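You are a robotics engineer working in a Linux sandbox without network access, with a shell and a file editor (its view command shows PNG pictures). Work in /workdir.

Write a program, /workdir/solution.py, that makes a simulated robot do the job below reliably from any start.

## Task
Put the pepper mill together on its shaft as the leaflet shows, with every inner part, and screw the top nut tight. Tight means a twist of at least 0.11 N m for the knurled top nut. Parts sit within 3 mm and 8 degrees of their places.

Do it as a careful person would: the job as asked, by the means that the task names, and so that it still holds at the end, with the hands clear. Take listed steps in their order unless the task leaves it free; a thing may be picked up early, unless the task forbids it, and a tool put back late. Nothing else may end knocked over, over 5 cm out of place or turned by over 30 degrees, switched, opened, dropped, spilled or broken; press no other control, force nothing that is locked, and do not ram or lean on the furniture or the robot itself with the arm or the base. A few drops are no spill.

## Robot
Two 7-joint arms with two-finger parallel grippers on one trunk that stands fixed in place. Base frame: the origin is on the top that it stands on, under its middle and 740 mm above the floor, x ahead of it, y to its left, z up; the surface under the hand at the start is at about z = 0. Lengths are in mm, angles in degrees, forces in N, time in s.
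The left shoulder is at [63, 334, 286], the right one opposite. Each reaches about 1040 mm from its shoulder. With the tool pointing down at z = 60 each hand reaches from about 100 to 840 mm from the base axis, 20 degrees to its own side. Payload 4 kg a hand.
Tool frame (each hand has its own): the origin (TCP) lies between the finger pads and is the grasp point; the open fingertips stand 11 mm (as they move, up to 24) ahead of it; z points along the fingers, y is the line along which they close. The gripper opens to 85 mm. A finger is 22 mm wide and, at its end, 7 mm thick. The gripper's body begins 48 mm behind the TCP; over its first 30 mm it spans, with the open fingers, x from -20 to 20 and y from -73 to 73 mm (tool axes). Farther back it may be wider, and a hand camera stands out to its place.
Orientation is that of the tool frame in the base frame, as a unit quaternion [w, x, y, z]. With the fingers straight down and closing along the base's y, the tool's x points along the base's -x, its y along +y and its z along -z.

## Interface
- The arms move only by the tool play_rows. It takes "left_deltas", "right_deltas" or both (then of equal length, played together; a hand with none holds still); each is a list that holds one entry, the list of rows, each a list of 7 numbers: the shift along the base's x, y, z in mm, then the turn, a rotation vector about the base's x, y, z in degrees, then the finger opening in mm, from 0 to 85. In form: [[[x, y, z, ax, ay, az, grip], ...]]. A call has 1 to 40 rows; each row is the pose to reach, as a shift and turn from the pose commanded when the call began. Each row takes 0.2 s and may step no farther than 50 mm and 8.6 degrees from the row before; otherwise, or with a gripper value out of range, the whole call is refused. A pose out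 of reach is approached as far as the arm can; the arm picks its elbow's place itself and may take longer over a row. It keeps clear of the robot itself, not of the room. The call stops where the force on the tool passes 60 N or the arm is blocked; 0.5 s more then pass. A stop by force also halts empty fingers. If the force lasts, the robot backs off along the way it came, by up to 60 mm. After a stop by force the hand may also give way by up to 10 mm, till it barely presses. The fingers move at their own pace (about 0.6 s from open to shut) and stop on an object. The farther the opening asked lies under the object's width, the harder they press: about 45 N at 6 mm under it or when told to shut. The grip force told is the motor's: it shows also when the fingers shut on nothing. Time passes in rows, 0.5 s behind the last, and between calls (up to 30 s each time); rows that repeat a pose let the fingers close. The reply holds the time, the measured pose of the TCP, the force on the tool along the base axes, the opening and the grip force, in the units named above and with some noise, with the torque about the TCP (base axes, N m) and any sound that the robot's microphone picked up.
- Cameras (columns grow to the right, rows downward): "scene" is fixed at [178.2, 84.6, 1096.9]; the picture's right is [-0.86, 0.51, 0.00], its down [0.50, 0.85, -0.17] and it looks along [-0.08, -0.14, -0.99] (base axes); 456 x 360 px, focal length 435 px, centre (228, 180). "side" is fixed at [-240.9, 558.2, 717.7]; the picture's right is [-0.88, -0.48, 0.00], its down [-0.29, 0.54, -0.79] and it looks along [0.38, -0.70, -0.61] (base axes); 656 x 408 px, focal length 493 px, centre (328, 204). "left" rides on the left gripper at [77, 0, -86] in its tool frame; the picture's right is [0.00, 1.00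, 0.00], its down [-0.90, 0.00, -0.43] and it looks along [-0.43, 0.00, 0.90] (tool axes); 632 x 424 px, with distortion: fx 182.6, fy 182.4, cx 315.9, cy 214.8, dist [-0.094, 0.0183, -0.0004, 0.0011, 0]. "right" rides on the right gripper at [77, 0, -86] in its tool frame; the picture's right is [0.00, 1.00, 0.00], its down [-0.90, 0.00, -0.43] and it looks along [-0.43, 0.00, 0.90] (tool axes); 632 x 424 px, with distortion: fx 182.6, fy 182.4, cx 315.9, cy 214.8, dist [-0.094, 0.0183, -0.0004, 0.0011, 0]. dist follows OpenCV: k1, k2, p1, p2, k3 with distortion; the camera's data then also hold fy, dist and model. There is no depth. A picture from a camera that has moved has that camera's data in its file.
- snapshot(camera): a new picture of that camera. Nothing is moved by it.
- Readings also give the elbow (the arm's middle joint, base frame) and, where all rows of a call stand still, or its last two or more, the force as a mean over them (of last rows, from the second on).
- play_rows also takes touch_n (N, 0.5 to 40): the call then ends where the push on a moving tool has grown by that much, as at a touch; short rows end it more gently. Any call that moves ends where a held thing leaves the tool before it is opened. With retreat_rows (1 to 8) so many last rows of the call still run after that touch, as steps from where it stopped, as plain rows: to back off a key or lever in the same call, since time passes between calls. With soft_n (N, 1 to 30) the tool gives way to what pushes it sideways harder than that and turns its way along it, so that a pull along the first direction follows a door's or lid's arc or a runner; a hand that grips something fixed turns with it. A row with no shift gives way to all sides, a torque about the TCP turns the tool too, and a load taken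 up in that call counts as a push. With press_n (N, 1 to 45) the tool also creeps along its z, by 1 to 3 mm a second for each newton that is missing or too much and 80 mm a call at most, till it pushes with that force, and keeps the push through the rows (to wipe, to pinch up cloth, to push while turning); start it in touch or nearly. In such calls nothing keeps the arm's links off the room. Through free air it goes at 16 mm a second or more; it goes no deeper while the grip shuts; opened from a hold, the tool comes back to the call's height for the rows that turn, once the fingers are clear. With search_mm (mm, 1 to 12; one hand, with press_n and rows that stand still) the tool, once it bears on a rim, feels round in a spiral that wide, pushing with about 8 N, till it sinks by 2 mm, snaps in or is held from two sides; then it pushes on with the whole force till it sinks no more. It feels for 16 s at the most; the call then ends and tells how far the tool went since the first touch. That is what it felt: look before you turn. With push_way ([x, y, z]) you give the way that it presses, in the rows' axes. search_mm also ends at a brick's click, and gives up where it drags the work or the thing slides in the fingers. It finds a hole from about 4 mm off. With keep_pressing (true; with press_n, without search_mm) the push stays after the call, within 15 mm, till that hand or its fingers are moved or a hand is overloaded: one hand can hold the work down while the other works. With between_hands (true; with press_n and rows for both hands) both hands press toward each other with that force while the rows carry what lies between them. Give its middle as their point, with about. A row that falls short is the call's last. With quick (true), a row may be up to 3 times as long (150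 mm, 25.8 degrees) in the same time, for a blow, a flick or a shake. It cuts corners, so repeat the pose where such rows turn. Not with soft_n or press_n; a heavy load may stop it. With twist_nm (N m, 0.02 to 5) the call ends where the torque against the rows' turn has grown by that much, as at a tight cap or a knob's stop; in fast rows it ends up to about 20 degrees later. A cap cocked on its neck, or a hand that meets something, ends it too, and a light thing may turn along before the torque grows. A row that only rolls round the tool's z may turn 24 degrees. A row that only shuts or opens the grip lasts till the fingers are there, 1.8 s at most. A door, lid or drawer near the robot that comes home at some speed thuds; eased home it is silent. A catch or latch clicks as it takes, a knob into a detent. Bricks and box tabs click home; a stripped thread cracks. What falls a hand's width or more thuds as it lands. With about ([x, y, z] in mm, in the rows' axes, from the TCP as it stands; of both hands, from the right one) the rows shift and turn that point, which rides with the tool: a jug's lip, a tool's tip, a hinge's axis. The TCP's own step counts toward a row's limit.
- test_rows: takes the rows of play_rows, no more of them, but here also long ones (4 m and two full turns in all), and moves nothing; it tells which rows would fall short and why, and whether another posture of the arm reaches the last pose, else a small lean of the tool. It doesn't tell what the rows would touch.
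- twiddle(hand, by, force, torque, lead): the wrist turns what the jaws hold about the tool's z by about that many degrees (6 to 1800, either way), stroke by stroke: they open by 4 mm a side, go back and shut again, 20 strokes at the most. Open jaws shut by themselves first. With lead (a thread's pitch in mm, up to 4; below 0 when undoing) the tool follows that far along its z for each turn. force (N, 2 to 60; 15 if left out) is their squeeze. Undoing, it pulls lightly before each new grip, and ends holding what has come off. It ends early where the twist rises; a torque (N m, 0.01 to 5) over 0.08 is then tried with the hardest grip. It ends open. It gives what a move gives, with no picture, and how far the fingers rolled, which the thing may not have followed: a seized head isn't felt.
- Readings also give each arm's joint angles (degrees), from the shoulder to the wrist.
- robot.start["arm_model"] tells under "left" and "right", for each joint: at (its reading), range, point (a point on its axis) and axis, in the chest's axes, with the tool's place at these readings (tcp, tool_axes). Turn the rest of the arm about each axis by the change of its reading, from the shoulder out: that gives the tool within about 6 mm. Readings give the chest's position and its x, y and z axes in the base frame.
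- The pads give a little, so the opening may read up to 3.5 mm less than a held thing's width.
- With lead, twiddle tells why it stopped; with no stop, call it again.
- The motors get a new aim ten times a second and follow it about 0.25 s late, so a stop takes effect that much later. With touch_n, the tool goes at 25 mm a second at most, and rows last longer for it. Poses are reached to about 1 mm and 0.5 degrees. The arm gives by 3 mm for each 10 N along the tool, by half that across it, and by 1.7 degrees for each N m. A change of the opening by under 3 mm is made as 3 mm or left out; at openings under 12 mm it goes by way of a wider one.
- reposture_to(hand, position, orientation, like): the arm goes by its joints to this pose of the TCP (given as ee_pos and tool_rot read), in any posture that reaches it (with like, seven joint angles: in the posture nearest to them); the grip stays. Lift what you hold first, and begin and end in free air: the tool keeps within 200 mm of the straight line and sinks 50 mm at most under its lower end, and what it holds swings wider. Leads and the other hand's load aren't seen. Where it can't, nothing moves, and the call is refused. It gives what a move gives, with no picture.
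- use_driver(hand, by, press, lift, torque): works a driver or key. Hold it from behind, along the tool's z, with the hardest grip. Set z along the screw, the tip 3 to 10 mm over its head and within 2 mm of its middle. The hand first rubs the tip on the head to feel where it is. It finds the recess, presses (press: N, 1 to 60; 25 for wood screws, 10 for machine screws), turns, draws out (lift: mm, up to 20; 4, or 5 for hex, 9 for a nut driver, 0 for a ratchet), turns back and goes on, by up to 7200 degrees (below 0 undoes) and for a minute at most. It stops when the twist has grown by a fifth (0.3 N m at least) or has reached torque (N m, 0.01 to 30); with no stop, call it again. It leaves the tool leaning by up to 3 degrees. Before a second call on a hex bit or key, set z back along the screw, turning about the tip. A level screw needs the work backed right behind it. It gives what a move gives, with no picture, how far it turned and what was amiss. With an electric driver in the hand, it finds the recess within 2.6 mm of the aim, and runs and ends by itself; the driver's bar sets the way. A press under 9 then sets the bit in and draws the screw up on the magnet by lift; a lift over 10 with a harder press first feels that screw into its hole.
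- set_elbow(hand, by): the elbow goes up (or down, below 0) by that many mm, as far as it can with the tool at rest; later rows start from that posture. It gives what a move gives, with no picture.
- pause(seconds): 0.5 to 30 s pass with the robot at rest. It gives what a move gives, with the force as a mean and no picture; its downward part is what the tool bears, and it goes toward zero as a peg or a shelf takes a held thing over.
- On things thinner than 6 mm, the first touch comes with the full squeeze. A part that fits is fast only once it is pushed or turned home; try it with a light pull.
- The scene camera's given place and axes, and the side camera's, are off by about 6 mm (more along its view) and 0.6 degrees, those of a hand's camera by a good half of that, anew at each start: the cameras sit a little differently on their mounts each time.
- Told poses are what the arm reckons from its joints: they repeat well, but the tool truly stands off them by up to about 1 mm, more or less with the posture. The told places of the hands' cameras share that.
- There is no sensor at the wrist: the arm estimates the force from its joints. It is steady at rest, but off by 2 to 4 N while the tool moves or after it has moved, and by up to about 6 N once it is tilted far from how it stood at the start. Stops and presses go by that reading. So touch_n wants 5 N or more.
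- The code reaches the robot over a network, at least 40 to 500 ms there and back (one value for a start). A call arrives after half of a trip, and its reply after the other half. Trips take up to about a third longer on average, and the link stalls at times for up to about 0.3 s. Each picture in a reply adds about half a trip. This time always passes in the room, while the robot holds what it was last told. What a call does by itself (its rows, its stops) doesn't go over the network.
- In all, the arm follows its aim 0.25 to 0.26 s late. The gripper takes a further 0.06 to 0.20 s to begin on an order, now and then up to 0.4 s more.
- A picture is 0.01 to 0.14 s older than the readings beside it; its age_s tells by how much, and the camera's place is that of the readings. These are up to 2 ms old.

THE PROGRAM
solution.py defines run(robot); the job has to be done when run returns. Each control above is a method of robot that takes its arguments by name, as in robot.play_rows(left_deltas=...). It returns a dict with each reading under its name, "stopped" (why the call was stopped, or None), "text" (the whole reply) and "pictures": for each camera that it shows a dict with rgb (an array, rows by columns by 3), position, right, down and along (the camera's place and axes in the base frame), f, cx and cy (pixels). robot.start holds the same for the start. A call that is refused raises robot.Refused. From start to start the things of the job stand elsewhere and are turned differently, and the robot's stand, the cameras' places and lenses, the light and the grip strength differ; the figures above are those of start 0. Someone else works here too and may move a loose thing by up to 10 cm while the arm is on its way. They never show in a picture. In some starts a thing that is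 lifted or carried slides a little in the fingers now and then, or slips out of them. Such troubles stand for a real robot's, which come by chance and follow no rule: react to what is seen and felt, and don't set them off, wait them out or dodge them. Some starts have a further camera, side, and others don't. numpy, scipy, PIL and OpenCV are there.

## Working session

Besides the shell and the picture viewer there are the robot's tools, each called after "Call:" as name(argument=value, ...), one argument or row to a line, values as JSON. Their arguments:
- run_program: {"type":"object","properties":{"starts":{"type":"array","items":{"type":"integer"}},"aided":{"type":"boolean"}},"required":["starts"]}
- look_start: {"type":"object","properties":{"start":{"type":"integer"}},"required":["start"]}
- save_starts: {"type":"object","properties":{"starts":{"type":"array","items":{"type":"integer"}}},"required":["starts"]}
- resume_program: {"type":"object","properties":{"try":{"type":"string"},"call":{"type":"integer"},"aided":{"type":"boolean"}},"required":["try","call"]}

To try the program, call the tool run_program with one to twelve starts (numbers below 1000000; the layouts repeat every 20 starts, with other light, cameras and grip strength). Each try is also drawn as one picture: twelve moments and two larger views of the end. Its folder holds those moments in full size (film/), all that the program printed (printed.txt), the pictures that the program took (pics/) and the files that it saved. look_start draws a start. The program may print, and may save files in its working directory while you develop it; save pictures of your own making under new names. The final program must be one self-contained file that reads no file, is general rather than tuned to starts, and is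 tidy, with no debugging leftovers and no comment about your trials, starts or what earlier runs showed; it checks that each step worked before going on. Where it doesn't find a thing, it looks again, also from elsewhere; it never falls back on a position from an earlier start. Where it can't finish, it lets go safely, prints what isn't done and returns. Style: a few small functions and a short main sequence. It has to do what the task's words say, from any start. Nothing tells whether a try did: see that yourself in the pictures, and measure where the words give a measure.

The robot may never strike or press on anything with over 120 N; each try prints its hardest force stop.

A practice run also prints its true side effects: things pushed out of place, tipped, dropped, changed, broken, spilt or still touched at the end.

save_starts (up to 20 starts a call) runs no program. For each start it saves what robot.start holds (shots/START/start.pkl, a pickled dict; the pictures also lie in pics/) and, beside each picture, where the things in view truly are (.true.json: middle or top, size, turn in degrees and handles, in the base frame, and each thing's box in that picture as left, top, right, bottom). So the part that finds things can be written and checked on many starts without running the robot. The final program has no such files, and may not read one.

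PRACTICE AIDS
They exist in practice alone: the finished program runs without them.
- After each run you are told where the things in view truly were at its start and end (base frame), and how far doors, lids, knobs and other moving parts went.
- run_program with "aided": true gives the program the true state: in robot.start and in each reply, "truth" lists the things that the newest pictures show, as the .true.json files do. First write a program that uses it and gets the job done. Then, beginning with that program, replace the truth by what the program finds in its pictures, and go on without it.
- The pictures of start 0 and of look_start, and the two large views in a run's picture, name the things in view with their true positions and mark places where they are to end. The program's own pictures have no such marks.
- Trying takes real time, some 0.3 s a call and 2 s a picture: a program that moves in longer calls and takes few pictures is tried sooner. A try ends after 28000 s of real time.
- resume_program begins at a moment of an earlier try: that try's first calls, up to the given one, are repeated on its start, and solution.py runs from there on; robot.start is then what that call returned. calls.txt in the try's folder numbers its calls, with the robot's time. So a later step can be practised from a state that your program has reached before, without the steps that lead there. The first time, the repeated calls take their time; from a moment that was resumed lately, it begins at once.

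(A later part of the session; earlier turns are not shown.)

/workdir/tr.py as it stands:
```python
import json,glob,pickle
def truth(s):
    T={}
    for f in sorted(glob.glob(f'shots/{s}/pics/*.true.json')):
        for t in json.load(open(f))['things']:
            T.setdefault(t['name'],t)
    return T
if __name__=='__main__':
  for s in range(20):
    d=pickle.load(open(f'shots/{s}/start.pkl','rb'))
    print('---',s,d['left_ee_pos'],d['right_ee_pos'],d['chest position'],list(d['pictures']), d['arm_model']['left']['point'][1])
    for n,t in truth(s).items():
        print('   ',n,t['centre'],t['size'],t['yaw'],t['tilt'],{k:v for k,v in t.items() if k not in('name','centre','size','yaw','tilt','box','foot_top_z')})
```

```bash
cd /workdir; cat src/f_plans* src/g_finding*
```

```text
# ---------------------------------------------------------------- planning grips

Grip = namedtuple("Grip", "way load")


@lru_cache(None)
def hold(part, tilt=0, lean=0, goal=0, endwise=False):
    """The load with most of the band between the pads, and the fingers off the table at both tilts of the part."""
    width, low, high = part.ends if endwise else part.band
    turn, tip = attitude(0, lean).inv() * part.resting([0, 0], tilt, 90 * endwise).turn, fingertip(width) * UP
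    across, deep = (grid.ravel() for grid in np.meshgrid(np.arange(-12.0, 13), np.arange(-6.0, 26, 0.25)))
    origins = tip + np.c_[across, 0 * across, -deep] - turn.apply(UP) * (low + high) / 2
    line = origins[:, None] + np.outer(np.linspace(low, high, 15), turn.apply(UP)) - tip
    cover = np.minimum(11 - np.abs(line[..., 0]), -line[..., 2]).clip(0, 3).mean(1) - 1e-3 * (across ** 2 + deep ** 2)
    for pose, floor in ((tilt, 1.5 if tilt or lean else low), (goal, -3.0)):
        up = attitude(0, lean + pose - tilt).inv().apply(UP)
        cover -= 9 * (part.resting([0, 0], pose).origin[2] + (tip - origins) @ up - 11 * abs(up[0]) < floor - 0.01)
    return Load(part, Place(origins[cover.argmax()], turn), width) if cover.max() > 0.4 else None


def tool_paths(places, load, slant=False):
    """Ways of the tool from above to where its load is at these places, and the tool's turns."""
    tools = [place @ load.place.inverse() for place in places]
    tcps, turns = np.array([tool.origin for tool in tools]), Rotation.concatenate([tool.turn for tool in tools])
    back = -turns.apply(UP) if slant else UP
    near = [tcps + distance * back for distance in (70, 40, 18, 0)]
    top = near[0] * FLAT + np.outer(np.maximum(TRAVEL_Z, tcps[:, 2] + 125), UP)
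    return np.stack([top, (top + near[0]) / 2, *near], 1), turns


def grips(cell, part, place, arms, lean=0, side=1, swing=0, endwise=False):
    """The grips on a part with this lean, the best first; afterward its tilt is to be less by swing."""
    tilt, axis = round(place.tilt), side * place.turn.apply(UP)
    load = hold(part, side * tilt, lean, side * (tilt - swing), endwise)
    if load is None:
        return []
    hand = hand_spheres(load.width)
    hand = hand[hand[:, 2] < -55]
    if (cylinder_gaps(load.place.inverse().at(hand[:, :3]), [(0, 0, *c) for c in part.cylinders]) < hand[:, 3] - 4).any():
        return []
    skews, pivot = np.arange(-24, 25, 12) if tilt % 180 else YAWS, np.mean((part.ends if endwise else part.band)[1:]) * UP
    places = [part.resting([0, 0], side * tilt, np.degrees(np.arctan2(axis[1], axis[0])) + skew) for skew in skews]
    paths, turns = tool_paths([each.shifted((place.at(pivot) - each.at(pivot)) * FLAT) for each in places], load, slant=True)
    shape, skip = shape_of(load.width + 16, load), cell.group(part, place)
    cost = 0.25 * abs(lean) + 4 * (lean < 0) + 0.6 * np.abs(skews) * bool(tilt % 180)
    return sorted((Grip(way, load) for arm in arms for way in arm.ways(paths, turns, shape, skip, cost)), key=lambda grip: grip.way.score)


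def fitting_ways(arm, load, mill, sweep=0):
    """The ways down the shaft, from where the camera sees the mill, on which the wrist can turn clockwise by sweep."""
    turns = attitude(YAWS)
    over = mill - turns.apply(load.place.origin)
    low = over + load.part.seat * UP
    low[:, 2] = np.maximum(low[:, 2], LOWEST_OVER_SHAFT)
    paths = np.stack([over + (SHAFT_TOP + 35) * UP - turns.apply([30, 0, 0]), over + (SHAFT_TOP + 25) * UP, over + SHAFT_TOP * UP, low], 1)
    ways = arm.ways(paths, turns, shape_of(load.part.width + 12, load), arm.cell.stack)
    rolls = np.array([arm.side * way.last[6] for way in ways if way.score < 40])
    return [way for way in ways if all((np.abs(rolls - arm.side * way.last[6] - k) < 9).any() for k in range(0, sweep + 1, 15))]


def fitters(cell, mill):
    """The arms that can fit parts to a mill standing there."""
    return [arm for arm in cell.arms if all(fitting_ways(arm, hold(part), mill, STROKE) for part in (BODY, COLLAR))]


def plan_tightening(cell, mill):
    """A way for one hand to the rim of the foot, and one for the other hand to the nut; or None."""
    rim = Load(FOOT, Place(np.array([9.0, 0, 23]), attitude(0, 64)).inverse(), 2 * FOOT.radius)
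    paths, turns = tool_paths([FOOT.resting(mill, 0, yaw) for yaw in YAWS], rim, slant=True)
    ways = [way for arm in cell.arms for way in arm.ways(paths, turns, shape_of(74), PARTS)]
    for way in sorted(ways, key=lambda way: way.score)[:12]:
        way.arm.waiting = way.last
        turning = fitting_ways(way.arm.other, hold(NUT), mill, 270)
        way.arm.waiting = way.arm.rest
        if turning:
            return way, turning[0]


def workable(cell, mill):
    return bool(fitters(cell, mill) and plan_tightening(cell, mill))


def free_spots(cell, part):
    """Places in the open where a part can stand and be worked with, the handiest first."""
    spots = np.array([(x, y, 0.0) for x, y in product(np.arange(140, 341, 15), np.arange(-240, 241, 15))])
    obstacles = cell.obstacles(cell.stack if part is FOOT else [part])
    room = np.min([cylinder_gaps(spots + z * UP, obstacles) for z in (5, 85)], axis=0) - part.radius
    room = np.minimum(room, room_gaps(spots, cell.leaflet) - 60 - part.radius)
    order = np.argsort(np.hypot(spots[:, 0] - 240, spots[:, 1]) - 3 * np.minimum(room, 55))
    chosen = []
    for spot in spots[order][room[order] > 18]:
        if len(chosen) < 12 and all(np.linalg.norm(spot - other) > 40 for other in chosen):
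            chosen.append(spot)
    if part is FOOT:
        return sorted((spot for spot in chosen if workable(cell, spot)), key=lambda spot: -len(fitters(cell, spot)))
    arms = fitters(cell, cell.mill) if FOOT in cell.places else cell.arms
    return [spot for spot in chosen if any(grip.way.score < EASY - 5 for grip in grips(cell, part, part.resting(spot), arms))]


def shifting_grips(cell, part, place, choices, limit):
    """The best grips of each choice (lean, side, swing, endwise), with the tilt at which they are to set the part down."""
    found = [(grip, side * (round(place.tilt) - swing)) for lean, side, swing, endwise in choices
             for grip in grips(cell, part, place, cell.arms, lean, side, swing, endwise)[:2] if grip.way.score < limit]
    return sorted(found, key=lambda pair: pair[0].way.score)


def turning_grips(cell, part, place, limit=1.3 * EASY):
    """The grips that turn a fallen part upright, or onto its side if it is upside down."""
    tilt = round(place.tilt)
    choices = [(side * lean, side, tilt if tilt < 120 else 90, False) for side in (1, -1) for lean in (30, 45, 60) if tilt]
    return shifting_grips(cell, part, place, choices, limit)


def putting_way(arm, load, tilt, spots):
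    """A way to set the load down at one of the spots, so that it can be turned further if it is tilted; or None."""
    cell, part = arm.cell, load.part
    crosswise = 8 * np.abs(np.cos(np.radians(YAWS))) * bool(tilt % 180)
    for spot in spots:
        paths, turns = tool_paths([part.resting(spot, tilt, yaw).shifted(6 * UP) for yaw in YAWS], load)
        for way in arm.ways(paths, turns, shape_of(load.width + 16, load), cell.stack if part is FOOT else [part], crosswise)[:3]:
            if way.score < 30 and (not tilt or turning_grips(cell, part, Place(way.path[-1], way.turn) @ load.place)):
                return way


def plan_shift(cell, part):
    """A grip with which a part can be brought into the open, and if possible turned toward upright."""
    place, spots = cell.places[part], free_spots(cell, part)
    lying = round(place.tilt) % 180 > 0
    plain = product((0, 15, -15, 30, -30, 45, -45, 60), {1, 1 - 2 * lying}, [0], {False, lying and part.height < 60})
    for grip, goal in turning_grips(cell, part, place) + shifting_grips(cell, part, place, plain, np.inf):
        way = putting_way(grip.way.arm, grip.load, goal, spots)
        if way:
            return Grip(grip.way, grip.load._replace(way=way))
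    raise Trouble(f"the {part.name} lies where no hand can take it")
# ---------------------------------------------------------------- finding things

# Outlooks of the left hand over the table (x, y, the camera's height, yaw); the right hand's are their mirror images.
OUTLOOKS = [(290, 60, 300, 180), (135, 30, 380, 0), (0, 140, 300, 60), (190, 190, 300, 270), (300, 310, 300, 105), (190, 440, 310, 150)]


def overlook(cell, xy, height, yaw=None, standoff=0.0, arms=None):
    """A view from about this height and yaw, with the camera standoff short of xy; None if no hand gets there."""
    yaws, lifts = (grid.ravel() for grid in np.meshgrid(YAWS, [0, 40, 80, 140]))
    turns = attitude(yaws)
    tcps = np.r_[xy[:2], height] + np.outer(lifts, UP) + turns.apply([standoff, 0, 0] - CAMERA)
    cost = 0.3 * lifts + (0 if yaw is None else 0.25 * np.abs((yaws - yaw + 180) % 360 - 180))
    paths = np.stack([tcps * FLAT + np.outer(np.maximum(tcps[:, 2], TRAVEL_Z), UP), tcps], 1)
    ways = [way for arm in arms or ([cell.carrier] if cell.carrier else cell.arms)
            for way in arm.ways(paths, turns, shape_of(arm.opening if arm.load else 85, arm.load), cost=cost)]
    if ways:
        way = min(ways, key=lambda way: way.score)
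        way.arm.go(way, 85)
        if way.path[1, 2] < TRAVEL_Z:
            way.arm.move(way.path[1], way.turn, hold=2)
        return way.arm.look()


def sweep(cell, arm):
    """An arm's views of its half of the table."""
    views = [overlook(cell, (x, arm.side * y), height, arm.side * yaw, arms=[arm]) for x, y, height, yaw in OUTLOOKS]
    return list(filter(None, views))


def find_leaflet(views):
    """The place of the middle of the leaflet's front edge, with x pointing away from the robot; or None."""
    floor, best = floor_map(views), (0.6, None)
    offsets = np.stack(np.meshgrid(*[np.arange(-95, 96) * GRID_STEP] * 2, 0.0, indexing="ij"), -1)[:, :, 0]
    for heading in [*np.arange(-40, 41, 1.5), *np.arange(140, 221, 1.5)]:
        turn = Rotation.from_euler("z", heading, degrees=True)
        back, side, _ = np.moveaxis(offsets @ turn.as_matrix(), -1, 0)
        edge = np.where((back > 0) & (np.abs(side) < 210), 1, -1 - 2 * (back > 0)) * (np.abs(back) < 21) * (np.abs(side) < 270)
        fits = cv2.filter2D(floor, -1, np.float32(edge / np.abs(edge).sum()), borderType=cv2.BORDER_CONSTANT)
        fits *= (np.abs(GRID[..., 1]) < 280) & (GRID @ turn.apply([1, 0, 0]) > 60)
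        if fits.max() > best[0]:
            best = fits.max(), Place(GRID.reshape(-1, 3)[fits.argmax()], turn)
    return best[1]


def blobs(cell, views, slack):
    """The middles and radii of the things on the table that are not accounted for."""
    stuff = floor_map(views, 9, slack, cell.obstacles()) > 0.2
    points = GRID[stuff] + 9 * UP
    stuff[stuff] = (room_gaps(points, cell.leaflet) > -5) | (np.abs(points[:, 1]) > 485)
    boxes = cv2.connectedComponentsWithStats(np.uint8(stuff))[2][1:, :4]
    return [((GRID[row, column] + GRID[row + rows - 1, column + columns - 1]) / 2, max(rows, columns) * GRID_STEP / 2 - slack)
            for column, row, columns, rows in boxes]


def judge(cell, views, part, place, reach, count=3):
    """The place near this one where a part fits the nearest views that show it, and the match; None if none does."""
    views = sorted((view for view in views if view.shows_well(part, place)), key=lambda view: view.rays(place.origin)[1])[:count]
    if not views:
        return place, None
    others = {other: cell.places[other] for other in (FOOT, BODY, HEAD) if other in cell.places and other not in cell.group(part, place)}
    others.update(cell.carried)
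    found = match(views, cell.group(part, place), reach, others)
    if reach > 3 and np.linalg.norm(found.shift) > 4 and found.quality > 0:
        return judge(cell, views, part, place.shifted(found.shift), 3, count)
    return place.shifted(found.shift), found


def best_pose(cell, views, part, middle, reach, count):
    """The place and match of a part at its likeliest attitude around middle."""
    def best(attitudes):
        trials = [(*judge(cell, views, part, part.resting(middle, *angles), reach, count), angles) for angles in attitudes]
        return max(trials, key=lambda trial: trial[1].score if trial[1] else -np.inf)

    if part not in cell.dropped:
        return best([(0, 0)])[:2]
    place, found, (tilt, heading) = best([(0, 0), (180, 0), *product(part.lying, range(0, 360, 30))])
    for step in (12, 5) if tilt % 180 else ():
        middle, reach = part.middle(place), 3
        place, found, (tilt, heading) = best([(tilt, heading + k * step) for k in (-1, 0, 1)])
    return place, found


def examine(cell, part, place):
    """The place of a part that seems to be here, from two close views; None if it is not."""
    cell.put(part, place)
    middle = part.middle(place)
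    height = 300 if {FOOT, BODY} & {*cell.missing, part} else 150
    views = list(filter(None, (overlook(cell, middle, height, yaw, 30) for yaw in (120, 240))))
    cell.forget(part)
    place, found = best_pose(cell, views, part, middle, 8, 2)
    return place if found and found.quality > GOOD else None


def identify(cell, views, rough=False):
    """Gives the missing parts the places of the blobs that they fit best, with a closer look where in doubt."""
    slack, count = (9, 1) if rough else (0, 3)
    wanted, spots = cell.missing, blobs(cell, views, slack)
    scores, trials = np.zeros((len(wanted), len(spots))), {}
    for (i, part), (j, (middle, radius)) in product(enumerate(wanted), enumerate(spots)):
        if 0.4 * part.radius - slack < radius < part.radius + 0.6 * part.height + 8:
            _, found = trials[i, j] = best_pose(cell, views, part, middle, 6 + slack + abs(radius - part.radius), count)
            scores[i, j] = found.score if found and found.quality > FAIR else 0
    while scores.any():
        i, j = max(zip(*linear_sum_assignment(scores, maximize=True)), key=lambda pair: scores[pair])
        part, (place, found), scores[i, j] = wanted[i], trials[i, j], 0
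        if not rough and (part in cell.dropped or found.quality < SURE):
            place = examine(cell, part, place)
        if place:
            cell.put(part, place)
            if place.tilt < 1:
                cell.dropped.discard(part)
            scores[i], scores[:, j] = 0, 0


def calibrate(cell, views):
    """How a camera sits on its mount, from where its views show the same parts."""
    marks = [part for part in (FOOT, RING, COLLAR, BUSH, DISC, HEAD, COLLET) if part in cell.places]
    tops = np.array([cell.places[part].origin + min(part.height, 18) * UP for part in marks]).reshape(-1, 3)

    def misses(x):
        for view in views:
            view.aim(x[:6])
        points = tops + np.c_[x[6:].reshape(-1, 2), np.zeros(len(marks))]
        errors = [view.pixels(points[k]) - pixel for view, k, pixel in sightings]
        return np.r_[np.ravel(errors) / 0.15, x[:3] / 3, x[3:6] / 0.4, x[6:] / 10]

    x = np.zeros(6 + 2 * len(marks))
    for reach in (20, 3):
        sightings = []
        for view, (k, part) in product(views, enumerate(marks)):
            place, found = judge(cell, [view], part, cell.places[part].shifted([*x[6 + 2 * k:8 + 2 * k], 0]), reach)
            if found and found.quality > GOOD:
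                sightings.append((view, k, view.pixels(place.origin + tops[k, 2] * UP)))
        x = least_squares(misses, x, loss="soft_l1").x
        misses(x)
    return x[:6]


def survey(cell):
    """Finds the leaflet and the parts, and calibrates the hands' cameras on the way."""
    for arm in cell.arms:
        arm.move(np.clip(arm.tcp, [-np.inf, -np.inf, 340], [380, np.inf, np.inf]))
    for arm in sorted(cell.arms, key=lambda arm: -arm.side * arm.tcp[1]):
        arm.park()
    leaflet = find_leaflet([cell.look("scene")])
    cell.leaflet = leaflet and leaflet.shifted(leaflet.turn.apply([-20, 0, 0]))
    halves = [sweep(cell, arm) for arm in cell.arms]
    views = halves[0] + halves[1]
    cell.leaflet = find_leaflet(views) or cell.leaflet
    if cell.leaflet is None:
        raise Trouble("the leaflet is not in sight")
    identify(cell, views, rough=True)
    for arm, half in zip(cell.arms, halves):
        arm.mount = calibrate(cell, half)
    cell.leaflet = find_leaflet(views) or cell.leaflet
    cell.places.clear()
    cell.surveyed = True
    identify(cell, views)


def follow(cell, part, view, reach):
    """Brings a part's place up to date; it must be about where it was."""
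    was = cell.places[part].origin
    place, found = judge(cell, [view], part, cell.places[part], reach)
    if found and found.quality < FAIR:
        cell.forget(part)
        raise Trouble(f"the {part.name} is gone from its place")
    cell.put(part, place)
    if np.linalg.norm(place.origin - was) > 8:
        raise Trouble(f"the {part.name} has moved")


def search(cell):
    """Looks for the missing parts around where one was last seen, then farther, then all over the table."""
    trail = cell.trail
    for radius, count in ((50, 2), (190, 5), (None, 0)):
        if radius:
            spots = trail + around(np.array([radius, 0.0]), np.linspace(0, 2 * np.pi, count, False) + np.pi / 2)
            views = list(filter(None, (overlook(cell, spot, 310, standoff=20) for spot in spots)))
        else:
            views = [view for arm in cell.arms for view in sweep(cell, arm)]
        for part in [part for part in cell.places if part not in cell.stack[1:]]:
            place, found = judge(cell, views, part, cell.places[part], 6)
            cell.put(part, place)
            if found and found.quality < FAIR:
                cell.forget(part)
        identify(cell, views)
        if not cell.missing:
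            return
        cell.dropped.update(cell.missing)
    raise Trouble("not found: " + ", ".join(part.name for part in cell.missing))
```

```bash
cd /workdir; cat src/h_skills*; cat src/x_dev.py 2>/dev/null || cat x_dev.py
```

```text
# ---------------------------------------------------------------- taking and putting

def approach(cell, way, part, opening):
    """Brings the open fingers around a part, with an eye on it."""
    arm, planned = way.arm, cell.places[part].origin
    arm.go(way, opening)
    for stage, reach in ((way.path[0], 10), (way.path[2:4], 4)):
        arm.move(stage + cell.places[part].origin - planned, way.turn, hold=2)
        follow(cell, part, arm.look(), reach)
    path = way.path + cell.places[part].origin - planned
    arm.settle(path[4], way.turn)
    arm.move(path[5], way.turn, step=5.0, hold=2, touch_n=10)


def grasp(arm, width):
    """Shuts the fingers; returns whether there is a thing of that width between them."""
    arm.move(opening=max(0, width - 8), hold=4)
    return -4.5 < arm.read("grip_width") - width < 3


def find_in_fingers(arm, view, way, reach):
    """Brings the load's place in the fingers up to date, along one way."""
    shift = match([view], arm.cell.carried, reach, axes=[way], on_table=False).shift
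    arm.load = arm.load._replace(place=arm.load.place.shifted(arm.turn.inv().apply(shift)))


def take(cell, grip):
    """Picks a part up."""
    way, load = grip
    arm, part = way.arm, load.part
    approach(cell, way, part, load.width + 16)
    cell.forget(part)
    if not grasp(arm, load.width):
        raise Trouble(f"the {part.name} is not between the fingers")
    arm.load = load
    if not load.way:
        find_in_fingers(arm, arm.look(), arm.turn.apply([1, 0, 0]), 4)
    arm.withdraw()


def put_down(cell, arm):
    """Sets the load on the table."""
    part, _, width, way = arm.load
    arm.go(way, width + 16)
    arm.move(way.path[1:4], way.turn)
    arm.reach(way.path[5] - 20 * UP, way.turn, step=3.0, touch_n=6)
    cell.put(part, part.resting(part.middle(arm.held)))
    if part in cell.dropped:
        cell.forget(part)
    arm.let_go()
    arm.withdraw()


def lay_aside(cell, arm):
    """Gives the load a way back to the table, where it is to get a closer look."""
    part = arm.load.part
    way = putting_way(arm, arm.load._replace(way=None), 0, free_spots(cell, part))
    arm.load = arm.load._replace(way=way)
    cell.dropped.add(part)


# ---------------------------------------------------------------- fitting

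POKES = np.vstack([np.zeros(3), *(around(np.array([radius, 0.0]), np.linspace(0, 2 * np.pi, count, False))
                                  for radius, count in ((1.3, 5), (2.5, 8)))])


def roll(arm, angle, spin, force):
    """Turns the hand clockwise about the shaft while it presses down."""
    pivot = (arm.held.origin - arm.tcp) * FLAT if arm.load else np.zeros(3)
    arm.reach(None, arm.turn * Rotation.from_euler("z", angle, degrees=True), spin=spin, press_n=force, about=pivot.tolist())


def over_shaft(arm, place, height, turn):
    """Where the TCP is when a thing at this place in the fingers is on the shaft's axis at this height."""
    tcp = arm.cell.mill + height * UP - turn.apply(place.origin)
    return np.r_[tcp[:2], max(tcp[2], LOWEST_OVER_SHAFT)]


def view_mill(cell, way, opening):
    """Takes a hand to where it sees the mill, and brings the places of the mill and of the load up to date."""
    arm = way.arm
    arm.go(way, opening)
    arm.move(way.path[0], way.turn, hold=2)
    view = arm.look()
    if arm.load:
        find_in_fingers(arm, view, UP, 6)
    follow(cell, FOOT, view, 6)
    return view


def sink(arm):
    """Lowers the load till it touches something; returns whether it got as far as the hand can take it."""
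    part, place = arm.load[:2]
    low = over_shaft(arm, place, part.seat - 6, arm.turn)[2]
    touched = arm.reach(np.r_[arm.tcp[:2], low], step=3.0, touch_n=6)
    return not touched or arm.held.origin[2] < part.seat + part.proud


def find_square(arm):
    """Turns the load on the top of the shaft's square till its hole goes over it."""
    for _ in range(6):
        roll(arm, 20, 3.0, 7)
        if arm.held.origin[2] < SQUARE_TOP - 6:
            return sink(arm)


def thread(arm, turn):
    """Feels the load onto the shaft and down it; returns whether it went."""
    part, place = arm.load[:2]
    height = SHAFT_TOP
    arm.move(over_shaft(arm, place, height + 25, turn), turn)
    for poke in POKES:
        arm.settle(over_shaft(arm, place, height + 4, turn) + poke, turn)
        if sink(arm) or part.square and abs(arm.held.origin[2] - SQUARE_TOP) < 4.5 and find_square(arm):
            return True
        height = min(arm.held.origin[2], SHAFT_TOP)
        arm.move(arm.tcp + 4 * UP, turn)


def start_nut(arm):
    """Screws the nut on by a good turn, pressing lightly so that the foot stays."""
    tcp, turn = np.r_[arm.held.origin[:2], arm.tcp[2]], arm.turn
    for stroke in range(3):
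        if stroke:
            arm.let_go()
            arm.move(tcp, turn, spin=8.0)
            grasp(arm, NUT.width)
        roll(arm, STROKE, 8.0, 8)


def fit(cell, arm):
    """Puts the load on the shaft."""
    part = arm.load.part
    ways = fitting_ways(arm, arm.load, cell.mill, STROKE if part.square or part is NUT else 0)
    if not ways:
        return lay_aside(cell, arm)
    view_mill(cell, ways[0], part.width + 12)
    try:
        if not thread(arm, ways[0].turn):
            return lay_aside(cell, arm)
    except Trouble:
        if arm.load:
            raise
    cell.stack_up(part)
    if part is NUT and arm.load:
        start_nut(arm)
    arm.let_go()


def feel_height(arm, part, turn):
    """Presses a part home with the fingertips; returns the height of its bottom."""
    opening, force = part.press
    under_tips = Place((fingertip(opening) + part.height) * UP, None)
    arm.move(over_shaft(arm, under_tips, SHAFT_TOP + 5, turn), turn, opening, hold=3)
    low = over_shaft(arm, under_tips, part.seat - 6, turn)
    if arm.reach(low, turn, step=4.0, touch_n=6) and force:
        arm.reach(hold=10, press_n=force)
        arm.move(arm.tcp + 4 * UP, turn, hold=2)
        arm.reach(low, turn, step=2.0, touch_n=6)
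    height = arm.tool.at(under_tips.origin)[2]
    arm.move(arm.tcp + 6 * UP, turn)
    return height


def see_height(cell, part, view):
    """The height at which a view shows the last part of the stack on the shaft; far below the table if it does not."""
    def score(height):
        things = {**cell.group(FOOT, cell.places[FOOT]), part: cell.places[FOOT].shifted(height * UP)}
        return match([view], things, 2).score
    return max([-999, *np.arange(part.seat, SHAFT_TOP, 4)], key=score)


def check_seat(cell):
    """Makes sure that the last part is in its place, and takes hold of it again if it hangs above."""
    part = cell.stack[-1]
    ways = [way for arm in cell.arms for way in fitting_ways(arm, hold(part), cell.mill)]
    if not ways:
        raise Trouble("the mill is out of reach")
    way = min(ways, key=lambda way: way.score)
    view = view_mill(cell, way, part.width + 12)
    height = feel_height(way.arm, part, way.turn) if part.press else see_height(cell, part, view)
    if height < part.seat - 4:
        cell.unstack()
        raise Trouble(f"the {part.name} is not on the shaft")
    if height < max(part.seat + 3, 90):
        cell.seated = part
    elif part is not BUSH:
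        way.arm.move(over_shaft(way.arm, hold(part).place, height + 25, way.turn), way.turn, part.width + 12, hold=3)
        way.arm.move(over_shaft(way.arm, hold(part).place, height, way.turn), way.turn, step=5.0, touch_n=10)
        if grasp(way.arm, part.width):
            cell.unstack()
            way.arm.load = hold(part)


def screw_down(cell, way):
    """Turns the nut till the twist stops it twice running."""
    arm, stops = way.arm, 0
    view_mill(cell, way, NUT.width + 12)
    arm.move(way.path[1], way.turn)
    arm.settle(cell.mill + 182.5 * UP, way.turn)
    if not grasp(arm, NUT.width):
        cell.unstack()
        raise Trouble("the top nut is not on the shaft")
    arm.let_go()
    for _ in range(10):
        arm.settle(cell.mill + max(arm.tcp[2], 178) * UP, arm.turn)
        stopped = cell.call("twiddle", hand=arm.name, by=90 if stops else 1080, force=15, lead=1, torque=0.2 + 0.05 * stops)
        stops = stops + 1 if stopped and "twist" in stopped else 0
        if stops == 2:
            arm.move(arm.tcp + 30 * UP)
            cell.tight = abs(feel_height(arm, NUT, arm.turn) - NUT.seat) < 2.5
            return


def tighten(cell):
    """One hand holds the foot while the other screws the nut tight."""
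    ways = plan_tightening(cell, cell.mill)
    if not ways:
        raise Trouble("there is no room to hold the foot")
    holder, turner = (way.arm for way in ways)
    approach(cell, ways[0], FOOT, 74)
    if not grasp(holder, 2 * FOOT.radius):
        raise Trouble("the foot is not between the fingers")
    holder.parked = True
    try:
        screw_down(cell, ways[1])
    finally:
        holder.parked = False
        turner.park()
    holder.park()


# ---------------------------------------------------------------- the job

def next_grip(cell):
    """The grip on the next part, to fit it or to bring it into the open first; or on the foot, if that stands badly."""
    part, mill = PARTS[len(cell.stack)], cell.mill
    if cell.places[FOOT].tilt > 1 or not (workable(cell, mill) if part is CONE else fitters(cell, mill)):
        return plan_shift(cell, FOOT)
    direct = [] if cell.places[part].tilt > 1 else grips(cell, part, cell.places[part], fitters(cell, mill))
    return direct[0] if direct and direct[0].way.score < EASY else plan_shift(cell, part)


def advance(cell):
    """Takes the step that is due."""
    arm = cell.carrier
    if not cell.surveyed:
        survey(cell)
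    elif cell.missing:
        search(cell)
    elif arm:
        (put_down if arm.load.way else fit)(cell, arm)
    elif cell.stack == PARTS:
        tighten(cell)
    elif cell.seated is not cell.stack[-1]:
        check_seat(cell)
    else:
        take(cell, next_grip(cell))


def attempt(step, *arguments):
    """Takes a step, and tells of its trouble if it meets any."""
    try:
        step(*arguments)
    except Trouble as trouble:
        print(f"Trouble: {trouble}")


def give_up(cell):
    """Sets down what is held, takes the hands away and tells what is not done."""
    for arm in cell.arms:
        if arm.load:
            lay_aside(cell, arm)
        if arm.load and arm.load.way:
            attempt(put_down, cell, arm)
        attempt(arm.park)
    left = PARTS[PARTS.index(cell.seated) + 1:-1]
    print("Not done:", ", ".join([f"fitting the {part.name}" for part in left] + ["screwing the top nut tight"]))


def run(robot):
    cell, steps = Cell(robot), Counter()
    while not cell.tight and steps[cell.seated] < 25:
        steps[cell.seated] += 1
        attempt(advance, cell)
    if cell.tight:
        print("The mill is together and its top nut is tight.")
    else:
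        give_up(cell)
# ---- development hooks: log against the truth, save views
import pickle,time,sys
np.set_printoptions(suppress=True,precision=1,linewidth=200)
TRUE={}; LOG=open('log.txt','w',buffering=1); CELL=[None]; COUNT=[0]
def log(*a): print('%6.1f c%d'%(CELL[0].state['t'],COUNT[0]),*a,file=LOG)
def short(p): return p.name.split()[-1]
def note_truth(cell):
    for t in cell.state.get('truth') or []:
        for part in PARTS:
            if t['name'].split()[-1]==short(part) and (abs(t['centre'][1])<480 or t['name'] in('pepper mill '+short(part),part.name)): TRUE[part]=dict(t,t=cell.state['t'])
def tr(part):
    t=TRUE.get(part)
    return '' if not t else f"[{short(part)} true {np.array(t['centre'])} z{t['foot_top_z'][0]:.0f} tilt {t['tilt']:.0f} yaw {t['yaw']:.0f}{'' if t['t']==CELL[0].state['t'] else ' old'}]"
_call=Cell.call
def call(self,control,**k):
    CELL[0]=self; COUNT[0]+=1
    try:
        r=_call(self,control,**k)
        if control!='play_rows' and control!='snapshot' or r and 'touch' not in r:
            log('  >',control,[l.split('; the commanded')[0][:150] for l in self.state['text'].split('\n') if not l.startswith(('t:','left_','right_','chest','left joints','right joints','taken'))])
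        return r
    finally:
        if control=='snapshot': note_truth(self)
        snd=[l for l in self.state.get('text','').split('\n') if 'sound' in l.lower() or 'heard' in l.lower()]
        if snd: log('  sound',snd)
Cell.call=call
_look=Cell.look
def look(self,camera,mount=np.zeros(6)):
    v=_look(self,camera,mount); f=sys._getframe(1); names=[]
    while f and len(names)<4: names.append(f.f_code.co_name); f=f.f_back
    tag=[n for n in names if n not in('look','overlook','<genexpr>','<listcomp>','wrapped')]+['x']
    a=self.carrier; P=lambda pl:(pl.origin,pl.turn.as_quat()); pic=dict(v.picture); pic['rgb']=cv2.imencode('.png',pic['rgb'])[1]
    pickle.dump(dict(picture=pic,blockers=v.blockers,mount=mount,camera=camera,truth=self.state.get('truth'),places={p.name:P(q) for p,q in self.places.items()},
        stack=len(self.stack),held=a and (a.load.part.name,P(a.held),P(a.tool)),leaflet=self.leaflet and P(self.leaflet),state={k:v for k,v in self.state.items() if k.startswith(('left_','right_'))}),
        open('v%04d_%s.pkl'%(self.state['t'],tag[0]),'wb'))
    return v
Cell.look=look
def wrap(name,after,before=None):
    f=globals()[name]
    def wrapped(*a,**k):
        b=before and before(*a,**k)
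        try: r=f(*a,**k)
        except Trouble as e:
            if not getattr(e,'seen',0): log('TROUBLE in',name,':',str(e)[:200]); e.seen=1
            raise
        after(r,b,*a,**k); return r
    globals()[name]=wrapped
def err(part,place): return (part.middle(place)-TRUE[part]['centre'])[:2] if part in TRUE else '?'
LAST=[None]
_match=match
def match(*a,**k): LAST[0]=r=_match(*a,**k); return r
wrap('calibrate',lambda r,b,c,v:log('mount',np.round(r,2).tolist(),len(v)))
wrap('survey',lambda r,b,c:log('surveyed',{short(p):err(p,q).round(1).tolist() if p in TRUE else q.origin[:2].round().tolist() for p,q in c.places.items()},'missing',[p.name for p in c.missing],'leaflet',c.leaflet.origin))
wrap('examine',lambda r,b,c,p,q:log('examine',short(p),q.origin,'tilt %.0f'%q.tilt,'->',r and (p.middle(r),round(r.tilt),round(np.degrees(np.arctan2(*r.turn.apply(UP)[1::-1])))),'q %.2f'%LAST[0].quality,tr(p)))
wrap('follow',lambda r,b,c,p,v,reach:log('  follow',short(p),'moved',(c.places[p].origin-b)[:2],'err',err(p,c.places[p]),'q %.2f'%LAST[0].quality if LAST[0] else 'unseen'),lambda c,p,v,reach:(LAST.__setitem__(0,None),c.places[p].origin)[1])
wrap('search',lambda r,b,c:log('found',[(short(p),round(c.places[p].tilt),tr(p)) for p in b if p in c.places]),lambda c:(log('search',[p.name for p in c.missing],c.trail),c.missing)[1])
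def true_in_hand(arm):
    part=arm.load.part
    return arm.turn.inv().apply(np.array(TRUE[part]['centre'])-part.middle(arm.held)) if part in TRUE else '?'
def b_take(c,g): log('take',short(g.load.part),g.way.arm.name,'score %.0f'%g.way.score,'lean %.0f'%(180-Place(0,g.way.turn).tilt),'at',c.places[g.load.part].origin,'tilt %.0f'%c.places[g.load.part].tilt,'-> put' if g.load.way else '-> fit')
wrap('take',lambda r,b,c,g:g.load.way or log('  taken; offset',g.way.arm.load.place.origin-g.load.place.origin),b_take)
wrap('grasp',lambda r,b,a,w:log('  grasp',w,'reads',a.read('grip_width'),a.read('grip_force'),r))
wrap('put_down',lambda r,b,c,a:log('put down',short(b),c.places[b].origin if b in c.places else c.trail),lambda c,a:a.load.part)
wrap('lay_aside',lambda r,b,c,a:log('LAY ASIDE',bool(a.load.way)))
wrap('view_mill',lambda r,b,c,w,o:w.arm.load and log('  in hand: slid %.1f'%(w.arm.load.place.origin-b)[2],'true-believed',true_in_hand(w.arm),tr(w.arm.load.part)),lambda c,w,o:w.arm.load and w.arm.load.place.origin)
wrap('sink',lambda r,b,a:log('  sink',short(a.load.part),(a.held.origin-a.cell.mill).round(1),a.read('wrist_force'),r))
wrap('find_square',lambda r,b,a:log('  square',r,'turned %.0f'%np.degrees((a.turn*b.inv()).magnitude())),lambda a:a.turn)
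wrap('feel_height',lambda r,b,a,p,t:log('  felt',short(p),'%.1f'%r,'seat',p.seat))
wrap('see_height',lambda r,b,c,p,v:log('  seen',short(p),r,'seat',p.seat))
wrap('check_seat',lambda r,b,c:log('checked',short(c.seated),tr(b),tr(FOOT)),lambda c:c.stack[-1])
wrap('tighten',lambda r,b,c:log('tight',c.tight))
wrap('advance',lambda *a:0)
_run=run
def run(robot):
    try: _run(robot)
    finally:
        c=CELL[0]; log('END cpu %.0f'%time.process_time())
        try:
            c.call('snapshot',camera='scene')
            for p in PARTS: log(tr(p))
        except Exception as e: log(e)
```

```bash
cd /workdir; ls runs | tail -20; cat lg.sh mock.py ed.py dv2.py; cat src/x5.py x5.py 2>/dev/null; cut -c1-220 runs/021_start23/log.txt | tail -60
```

```text
012_start7
013_start15
014_start15
015_start15
016_start15
017_start15
018_start12
018_start15
019_start1
019_start14
019_start16
019_start9
020_start1
020_start15
020_start7
020_start9
021_start23
021_start26
021_start29
021_start35
# sh lg.sh run start [from] [to]
awk -v a=${3:-0} -v b=${4:-99999} '$1+0>=a && $1+0<=b' runs/$1_start$2/log.txt | grep -v "reposture\|changed by as much" | cut -c1-${W:-200} | uniq -f2
from dv2 import *
from tr import truth
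def cell_of(k):
    c=Cell(Robot(k)); T=list(truth(k).values()); c.leaflet=None
    for t in T:
        if t['name']=='leaflet':
            R=Rotation.from_euler('z',t['yaw']+90,degrees=True); c.leaflet=Place(np.r_[t['centre'][:2],0]-R.apply([96,0,0]),R)
        for part in PARTS:
            if t['name'].split()[-1]==part.name.split()[-1] and abs(t['centre'][1])<480: c.places[part]=part.resting(np.array(t['centre'],float))
    if c.leaflet is None:
        R=Rotation.from_euler('z',175,degrees=True); c.leaflet=Place(np.array([-255,90,0])-R.apply([96,0,0]),R)
    for a in c.arms: c.state[a.name+'_joint angles']=a.rest
    return c
def sub(f,a,b,n=1):
    f=f if '.' in f else __import__('glob').glob('src/'+f+'_*.py')[0]
    s=open(f).read(); assert a in s,(f,a); open(f,'w').write(s.replace(a,b) if n==0 else s.replace(a,b,n))
import pickle,sys,time,glob,os,numpy as np
exec(''.join(open(f).read() for f in ['src/a_head.py','src/b_parts.py','src/c_motion.py','src/d_cell.py','src/e_eyes.py','src/f_plans.py','src/g_finding.py']+sorted(glob.glob('src/h_*.py'))))
from vis import pk,grid,look as zoom
np.set_printoptions(suppress=True,precision=2,linewidth=170)
BY={p.name:p for p in PARTS}
def PL(p): return Place(p[0],Rotation.from_quat(p[1]))
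def load(f):
    d=pickle.load(open(f,'rb')); d['picture']['rgb']=cv2.imdecode(d['picture']['rgb'],1)
    v=View(d['picture'],d['blockers'],d['mount']); v.d=d; v.f=f
    v.places={BY[n]:PL(p) for n,p in d['places'].items()}
    v.true={}
    for t in d['truth'] or []:
        for part in PARTS:
            if t['name'].split()[-1]==part.name.split()[-1] and abs(t['centre'][1])<480: v.true[part]=t
    return v
def overlay(view,things,X,half,N=300,others={},dots=True):
    p=dict(view.picture); p['position']=view.eye; p['right'],p['down'],p['along']=view.axes.T
    im=zoom(p,X,half,N)[...,::-1]; im=np.ascontiguousarray((255*(im/255.)**0.7).astype(np.uint8)); a=unit(X-view.eye)
    if not things or not dots: return im
    sk=Sketch(view,things,others,True)
    r=np.cross(a,[0,0,1.]) if abs(a[2])<0.98 else np.array([0,-1.,0]); r=r-a*(r@a); r/=np.linalg.norm(r); d=np.cross(a,r)
    P=(sk.pairs[0]+sk.pairs[1])/2-view.eye; P=P/(P@a)[:,None]*np.linalg.norm(X-view.eye)
    for u,v in np.c_[P@r,P@d]/half*(N-1)/2+(N-1)/2: cv2.circle(im,(int(u*16),int(v*16)),10,(0,255,0),-1,cv2.LINE_AA,4)
    return im
class Robot:
    class Refused(Exception): pass
    def __init__(s,k): s.start=pickle.load(open(f'shots/{k%20}/start.pkl','rb'))
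def save(ims,name,cols=4):
    h=max(i.shape[0] for i in ims); w=max(i.shape[1] for i in ims); rows=-(-len(ims)//cols)
    out=np.zeros((rows*h,min(cols,len(ims))*w,3),np.uint8)
    for k,i in enumerate(ims): out[k//cols*h:k//cols*h+i.shape[0],k%cols*w:k%cols*w+i.shape[1]]=i
    cv2.imwrite(name,out[...,::-1])
def true_place(part):
    t=TRUE[part]; tilt=t['tilt']
    return t,tilt
def run(robot):
    cell=Cell(robot); survey(cell)
    def views(part):
        m=part.middle(cell.places[part])
        for h,yaw,so in ((118,120,10),(118,240,10),(125,180,70)): overlook(cell,m,h,yaw,so)
        log('DATA',tr(part))
    def refresh(part,axis):
        overlook(cell,cell.trail,300,standoff=20); t=TRUE[part]; log('now',tr(part),'expected',axis)
        tilt=min((0,180,*part.lying),key=lambda a:abs(a-t['tilt'])); h=t['yaw']+90
        if np.cos(np.radians(h))*axis[0]+np.sin(np.radians(h))*axis[1]<0: h+=180
        cell.put(part,part.resting(np.array(t['centre']),tilt,h))
    order=[RING,COLLAR,DISC,COLLET,NUT,CONE,BUSH,HEAD,BODY]
    for part in order:
        for step in range(7):
            try:
                place=cell.places[part]; tilt=round(place.tilt)
                inside=np.hypot(place.origin[0]-220,place.origin[1]*0.6)<150
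                if inside: views(part)
                if tilt==180 or (tilt and part is BODY) or step>4:
                    break
                swing=-90 if tilt==0 else tilt-180
                found=shifting_grips(cell,part,place,[(-side*lean,side,swing,False) for side in (1,-1) for lean in (30,45,60)],50) if inside else []
                spots=free_spots(cell,part); plan=None
                for grip,goal in found:
                    way=putting_way(grip.way.arm,grip.load,goal,spots)
                    if way: plan=Grip(grip.way,grip.load._replace(way=way)); break
                if not plan:
                    if tilt: log('no plan'); break
                    plan=plan_shift(cell,part)
                take(cell,plan); arm=plan.way.arm; axis=(plan.load.way.turn*plan.load.place.turn).apply(UP)
                cell.dropped.add(part); put_down(cell,arm); refresh(part,axis)
            except Trouble as e:
                log('T',e)
                for a in cell.arms:
                    if a.load: a.let_go()
                try: refresh(part,UP)
                except Trouble as e: log('TT',e); break
 165.6 c63 now [ring true [230.   0.   9.] z0 tilt 0 yaw 179] expected [ 0. -0.  1.]
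 177.0 c65   > reposture_to []
 196.6 c75 DATA [ring true [230.   0.   9.] z0 tilt 0 yaw 179]
 196.6 c75 take ring right score 22 lean 30 at [230.   0.   0.] tilt 0 -> put
 204.3 c79   follow ring moved [ 0.8 -0.2] err [ 0.8 -0.2] q 2.82
 206.8 c81   follow ring moved [0. 0.] err [ 0.8 -0.2] unseen
 215.8 c87   grasp 33 reads 33.2 28.3 True
 233.6 c92   > play_rows ['stopped in row 18 (right hand): the force on the tool changed by as much as was asked']
 237.9 c94 put down ring [199.6  30.4   0. ]
 252.7 c97   > reposture_to []
 253.9 c99 now [ring true [199.  31.  17.] z-7 tilt 90 yaw 45] expected [ 0.7 -0.7  0. ]
 265.6 c101   > reposture_to []
 287.3 c111 DATA [ring true [199.  31.  17.] z-7 tilt 90 yaw 45]
 287.3 c111 take ring right score 30 lean 30 at [192.6  37.4  16.5] tilt 90 -> put
 298.2 c114   > reposture_to []
 299.4 c116   follow ring moved [0.8 0. ] err [0.8 0. ] q 2.61
 302.1 c118   follow ring moved [0. 0.] err [0.8 0. ] unseen
 307.4 c121   grasp 33 reads 35.6 30.1 True
 322.9 c126   > play_rows ['stopped in row 17 (right hand): the force on the tool changed by as much as was asked']
 327.6 c128 put down ring [200.1  30.5   0. ]
 341.6 c131   > reposture_to []
 342.9 c133 now [ring true [199.  31.  17.] z-7 tilt 90 yaw 45 old] expected [ 0. -0. -1.]
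 354.6 c135   > reposture_to []
 376.4 c145 DATA [ring true [199.  31.  17.] z-7 tilt 90 yaw 45 old]
 376.4 c145 take ring right score 30 lean 30 at [192.6  37.4  16.5] tilt 90 -> put
 387.4 c148   > reposture_to []
 388.6 c150   follow ring moved [0.6 1.5] err [0.6 1.5] q 0.83
 391.3 c152   follow ring moved [0. 0.] err [0.6 1.5] unseen
 400.5 c158   grasp 33 reads 34.1 31.5 True
 415.5 c163   > play_rows ['stopped in row 14 (right hand): the force on the tool changed by as much as was asked']
 419.9 c165 put down ring [199.3  30.4   0. ]
 434.1 c168   > reposture_to []
 435.3 c170 now [ring true [186.  28.  17.] z-2 tilt 90 yaw -135] expected [ 0. -0. -1.]
 446.9 c172   > reposture_to []
 469.7 c182 DATA [ring true [186.  28.  17.] z-2 tilt 90 yaw -135]
 469.7 c182 take ring right score 36 lean 30 at [179.6  34.4  16.5] tilt 90 -> put
 480.5 c185   > reposture_to []
 481.8 c187   follow ring moved [1.1 0.2] err [1.1 0.2] q 2.61
 484.4 c189   follow ring moved [0. 0.] err [1.1 0.2] unseen
 493.6 c195   grasp 33 reads 36.3 31.4 False
 493.6 c195 TROUBLE in take : the grinding ring is not between the fingers
 493.6 c195 T the grinding ring is not between the fingers
 501.4 c200 now [ring true [200.  41.  17.] z-6 tilt 90 yaw 45] expected [0. 0. 1.]
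 527.4 c211 DATA [ring true [200.  41.  17.] z-6 tilt 90 yaw 45]
 527.4 c211 take collar right score 20 lean 30 at [153.  359.7   0. ] tilt 0 -> put
 539.4 c214   > reposture_to []
 540.6 c216   follow collar moved [ 1.  -1.1] err [1.  0.6] q 4.17
 543.2 c218   follow collar moved [0.5 0.1] err [1.5 0.7] q 3.63
 550.0 c222   grasp 51 reads 51.1 24.8 True
 564.2 c225   > reposture_to []
 570.3 c227   > play_rows ['stopped in row 17 (right hand): the force on the tool changed by as much as was asked']
 574.6 c229 put down collar [229.2 -44.6   0. ]
 578.1 c232 now [collar true [230. -46.   5.] z0 tilt 0 yaw -46] expected [0. 0. 1.]
 598.7 c243 DATA [collar true [230. -46.   5.] z0 tilt 0 yaw -46]
 598.7 c243 take collar right score 22 lean 30 at [230. -46.   0.] tilt 0 -> put
 606.1 c247   follow collar moved [1.  0.5] err [1.  0.5] q 3.01
 608.9 c249   follow collar moved [0. 0.] err [1.  0.5] unseen
 614.2 c252   grasp 51 reads 51.1 25.3 True
 633.0 c256 TROUBLE in put_down : play_rows was refused: row 1 steps farther than a row can; nothing moved
 633.0 c256 T play_rows was refused: row 1 steps farther than a row can; nothing moved
```

```bash
cd /workdir; cut -c1-200 runs/021_start26/log.txt | awk '$1>1300' | grep -v follow | head -80; echo; cut -c1-200 runs/021_start35/log.txt | tail -30
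```

```text
1320.5 c540   grasp 22 reads 22.0 29.4 True
1334.9 c544   > play_rows ['stopped in row 17 (right hand): the force on the tool changed by as much as was asked']
1339.4 c546 put down cone [230.8 -14.4   0. ]
1345.5 c549 now [cone true [229. -12.  10.] z-7 tilt 109 yaw -131] expected [-0. -0. -1.]
1372.1 c560 DATA [cone true [229. -12.  10.] z-7 tilt 109 yaw -131]
1372.1 c560 take cone right score 28 lean 30 at [223.   -6.8  11. ] tilt 98 -> put
1384.2 c563   > reposture_to []
1396.1 c572   grasp 22 reads 22.8 36.4 True
1411.0 c577   > play_rows ['stopped in row 17 (right hand): the force on the tool changed by as much as was asked']
1415.2 c579 put down cone [230.  -14.2   0. ]
1425.1 c581   > reposture_to []
1426.3 c583 now [cone true [231. -22.   8.] z0 tilt 0 yaw 162] expected [-0. -0. -1.]
1453.0 c594 DATA [cone true [231. -22.   8.] z0 tilt 0 yaw 162]
1453.0 c594 take cone right score 26 lean 45 at [231. -22.   0.] tilt 0 -> put
1473.3 c606   grasp 22 reads 22.0 29.4 True
1490.1 c610   > play_rows ['stopped in row 17 (right hand): the force on the tool changed by as much as was asked']
1494.2 c612 put down cone [231. -15.   0.]
1500.4 c615 now [cone true [232. -14.  11.] z-4 tilt 90 yaw 29] expected [ 0.5 -0.9  0. ]
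1527.0 c626 DATA [cone true [232. -14.  11.] z-4 tilt 90 yaw 29]
1527.0 c626 take bush left score 13 lean 0 at [ 287.7 -250.3    0. ] tilt 0 -> put
1547.3 c630   > reposture_to []
1560.5 c640   grasp 32 reads 32.0 32.3 True
1571.7 c644   > play_rows ['stopped in row 18 (left hand): the force on the tool changed by as much as was asked']
1576.0 c646 put down bush [215.3 -74.7   0. ]
1579.4 c649 now [bush true [214. -76.   9.] z0 tilt 0 yaw -86] expected [0. 0. 1.]
1594.6 c655   > reposture_to []
1604.4 c661 DATA [bush true [214. -76.   9.] z0 tilt 0 yaw -86]
1604.4 c661 take bush left score 23 lean 30 at [214. -76.   0.] tilt 0 -> put
1624.2 c673   grasp 32 reads 32.8 36.6 True
1642.0 c678   > play_rows ['stopped in row 17 (left hand): the force on the tool changed by as much as was asked']
1646.3 c680 put down bush [140.1  59.9   0. ]
1661.9 c684 now [bush true [120.  31.   9.] z0 tilt 0 yaw 165] expected [0.7 0.7 0. ]
1691.9 c696 DATA [bush true [120.  31.   9.] z0 tilt 0 yaw 165]
1691.9 c696 take bush right score 22 lean 30 at [120.  31.   0.] tilt 0 -> put
1700.3 c699   > reposture_to []
1713.5 c709   grasp 32 reads 32.8 36.4 True
1726.9 c712   > reposture_to []
1733.2 c714   > play_rows ['stopped in row 18 (right hand): the force on the tool changed by as much as was asked']
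1737.7 c716 put down bush [139.9 104.5   0. ]
1745.8 c718   > reposture_to []
1747.0 c720 now [bush true [142. 105.  16.] z-6 tilt 90 yaw -150] expected [ 0.5 -0.9  0. ]
1757.8 c722   > reposture_to []
1778.0 c732 DATA [bush true [142. 105.  16.] z-6 tilt 90 yaw -150]
1778.0 c732 no plan
1778.0 c732 take head right score 11 lean 0 at [190.3 351.8   0. ] tilt 0 -> put
1796.4 c741   grasp 52 reads 53.2 36.4 True
1808.8 c745   > play_rows ['stopped in row 17 (right hand): the force on the tool changed by as much as was asked']
1813.3 c747 put down head [214.7 -75.2   0. ]
1816.3 c750 now [head true [216. -75.  20.] z0 tilt 0 yaw -114] expected [0. 0. 1.]
1847.5 c762 DATA [head true [216. -75.  20.] z0 tilt 0 yaw -114]
1847.5 c762 take head left score 23 lean 30 at [216. -75.   0.] tilt 0 -> put
1863.0 c771   grasp 52 reads 52.8 36.8 True
1882.8 c776   > play_rows ['stopped in row 17 (left hand): the force on the tool changed by as much as was asked']
1887.2 c778 put down head [260.1 150.    0. ]
1894.8 c781 now [head true [260. 150.  27.] z-10 tilt 90 yaw 166] expected [0.3 1.  0. ]
1909.4 c784   > reposture_to []
1928.4 c794 DATA [head true [260. 150.  27.] z-10 tilt 90 yaw 166]
1928.4 c794 take head right score 48 lean 45 at [255.2 130.8  23.1] tilt 82 -> put
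1940.8 c797   > reposture_to []
1950.2 c804   grasp 52 reads 55.2 35.6 False
1950.2 c804 TROUBLE in take : the head is not between the fingers
1950.2 c804 T the head is not between the fingers
1961.7 c808   > reposture_to []
1963.0 c810 now [head true [258. 150.  27.] z-9 tilt 90 yaw 166] expected [0. 0. 1.]
1985.4 c821 DATA [head true [258. 150.  27.] z-9 tilt 90 yaw 166]
1985.4 c821 take head left score 33 lean 45 at [262.8 169.2  23.1] tilt 82 -> put
2004.4 c826 T the head has moved
2012.0 c829 now [head true [258. 150.  27.] z-9 tilt 90 yaw 166] expected [0. 0. 1.]
2022.2 c831   > reposture_to []
2049.0 c842 DATA [head true [258. 150.  27.] z-9 tilt 90 yaw 166]
2049.0 c842 take head left score 33 lean 45 at [262.8 169.2  23.1] tilt 82 -> put
2067.9 c847 T the head has moved
2075.6 c850 now [head true [258. 150.  27.] z-9 tilt 90 yaw 166] expected [0. 0. 1.]
2107.2 c862 DATA [head true [258. 150.  27.] z-9 tilt 90 yaw 166]
2134.9 c870   > reposture_to []
2149.4 c876 DATA [body true [ 91. -61.  46.] z0 tilt 0 yaw 16]
2149.4 c876 take body left score 22 lean 30 at [ 92.3 -61.5   0. ] tilt 0 -> put
2166.0 c886   grasp 33 reads 33.6 35.9 True
2183.1 c891   > play_rows ['stopped in row 17 (left hand): the force on the tool changed by as much as was asked']
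2187.4 c893 put down body [ 216.  -195.1    0. ]

 132.9 c46   follow ring moved [ 0.  -0.2] err [-1.1 -0.1] q 2.34
 142.3 c52   grasp 33 reads 33.7 41.4 True
 153.8 c56   > play_rows ['stopped in row 18 (right hand): the force on the tool changed by as much as was asked']
 158.3 c58 put down ring [200.1 -30.3   0. ]
 162.7 c61 now [ring true [201. -29.   9.] z0 tilt 0 yaw -74] expected [0. 0. 1.]
 186.3 c72 DATA [ring true [201. -29.   9.] z0 tilt 0 yaw -74]
 186.3 c72 take ring right score 22 lean 30 at [201. -29.   0.] tilt 0 -> put
 194.1 c76   follow ring moved [-0.3 -0.2] err [-0.3 -0.2] q 2.77
 196.9 c78   follow ring moved [-0.7 -0.4] err [-1.  -0.6] q 2.11
 203.8 c82   grasp 33 reads 33.3 41.7 True
 220.7 c86   > play_rows ['stopped in row 18 (right hand): the force on the tool changed by as much as was asked']
 225.2 c88 put down ring [199.9 -30.1   0. ]
 231.9 c91 now [ring true [202. -28.  17.] z-6 tilt 90 yaw 45] expected [ 0.7 -0.7  0. ]
 255.5 c102 DATA [ring true [202. -28.  17.] z-6 tilt 90 yaw 45]
 255.5 c102 no plan
 255.5 c102 take collar right score 19 lean 15 at [ 28.3 101.1   0. ] tilt 0 -> put
 265.4 c105   > reposture_to []
 266.7 c107   follow collar moved [ 1.  -0.2] err [ 0.4 -0.1] q 3.60
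 269.4 c109   follow collar moved [-0.1 -0.4] err [ 0.2 -0.5] q 3.03
 278.8 c115   grasp 51 reads 51.1 40.9 True
 291.1 c119   > play_rows ['stopped in row 17 (right hand): the force on the tool changed by as much as was asked']
 295.4 c121 put down collar [140.1  15.3   0. ]
 301.6 c124 now [collar true [140.  16.   5.] z0 tilt 0 yaw 122] expected [0. 0. 1.]
 330.3 c135 DATA [collar true [140.  16.   5.] z0 tilt 0 yaw 122]
 330.3 c135 take collar right score 35 lean 30 at [140.  16.   0.] tilt 0 -> put
 338.7 c139   follow collar moved [-0.3 -0.3] err [-0.3 -0.3] q 3.47
 341.4 c141   follow collar moved [-0.2  0.4] err [-0.6  0.1] q 2.75
 350.9 c147   grasp 51 reads 51.1 41.1 True
 353.7 c148 TROUBLE in put_down : no free way for the right arm
 353.7 c148 T no free way for the right arm
```

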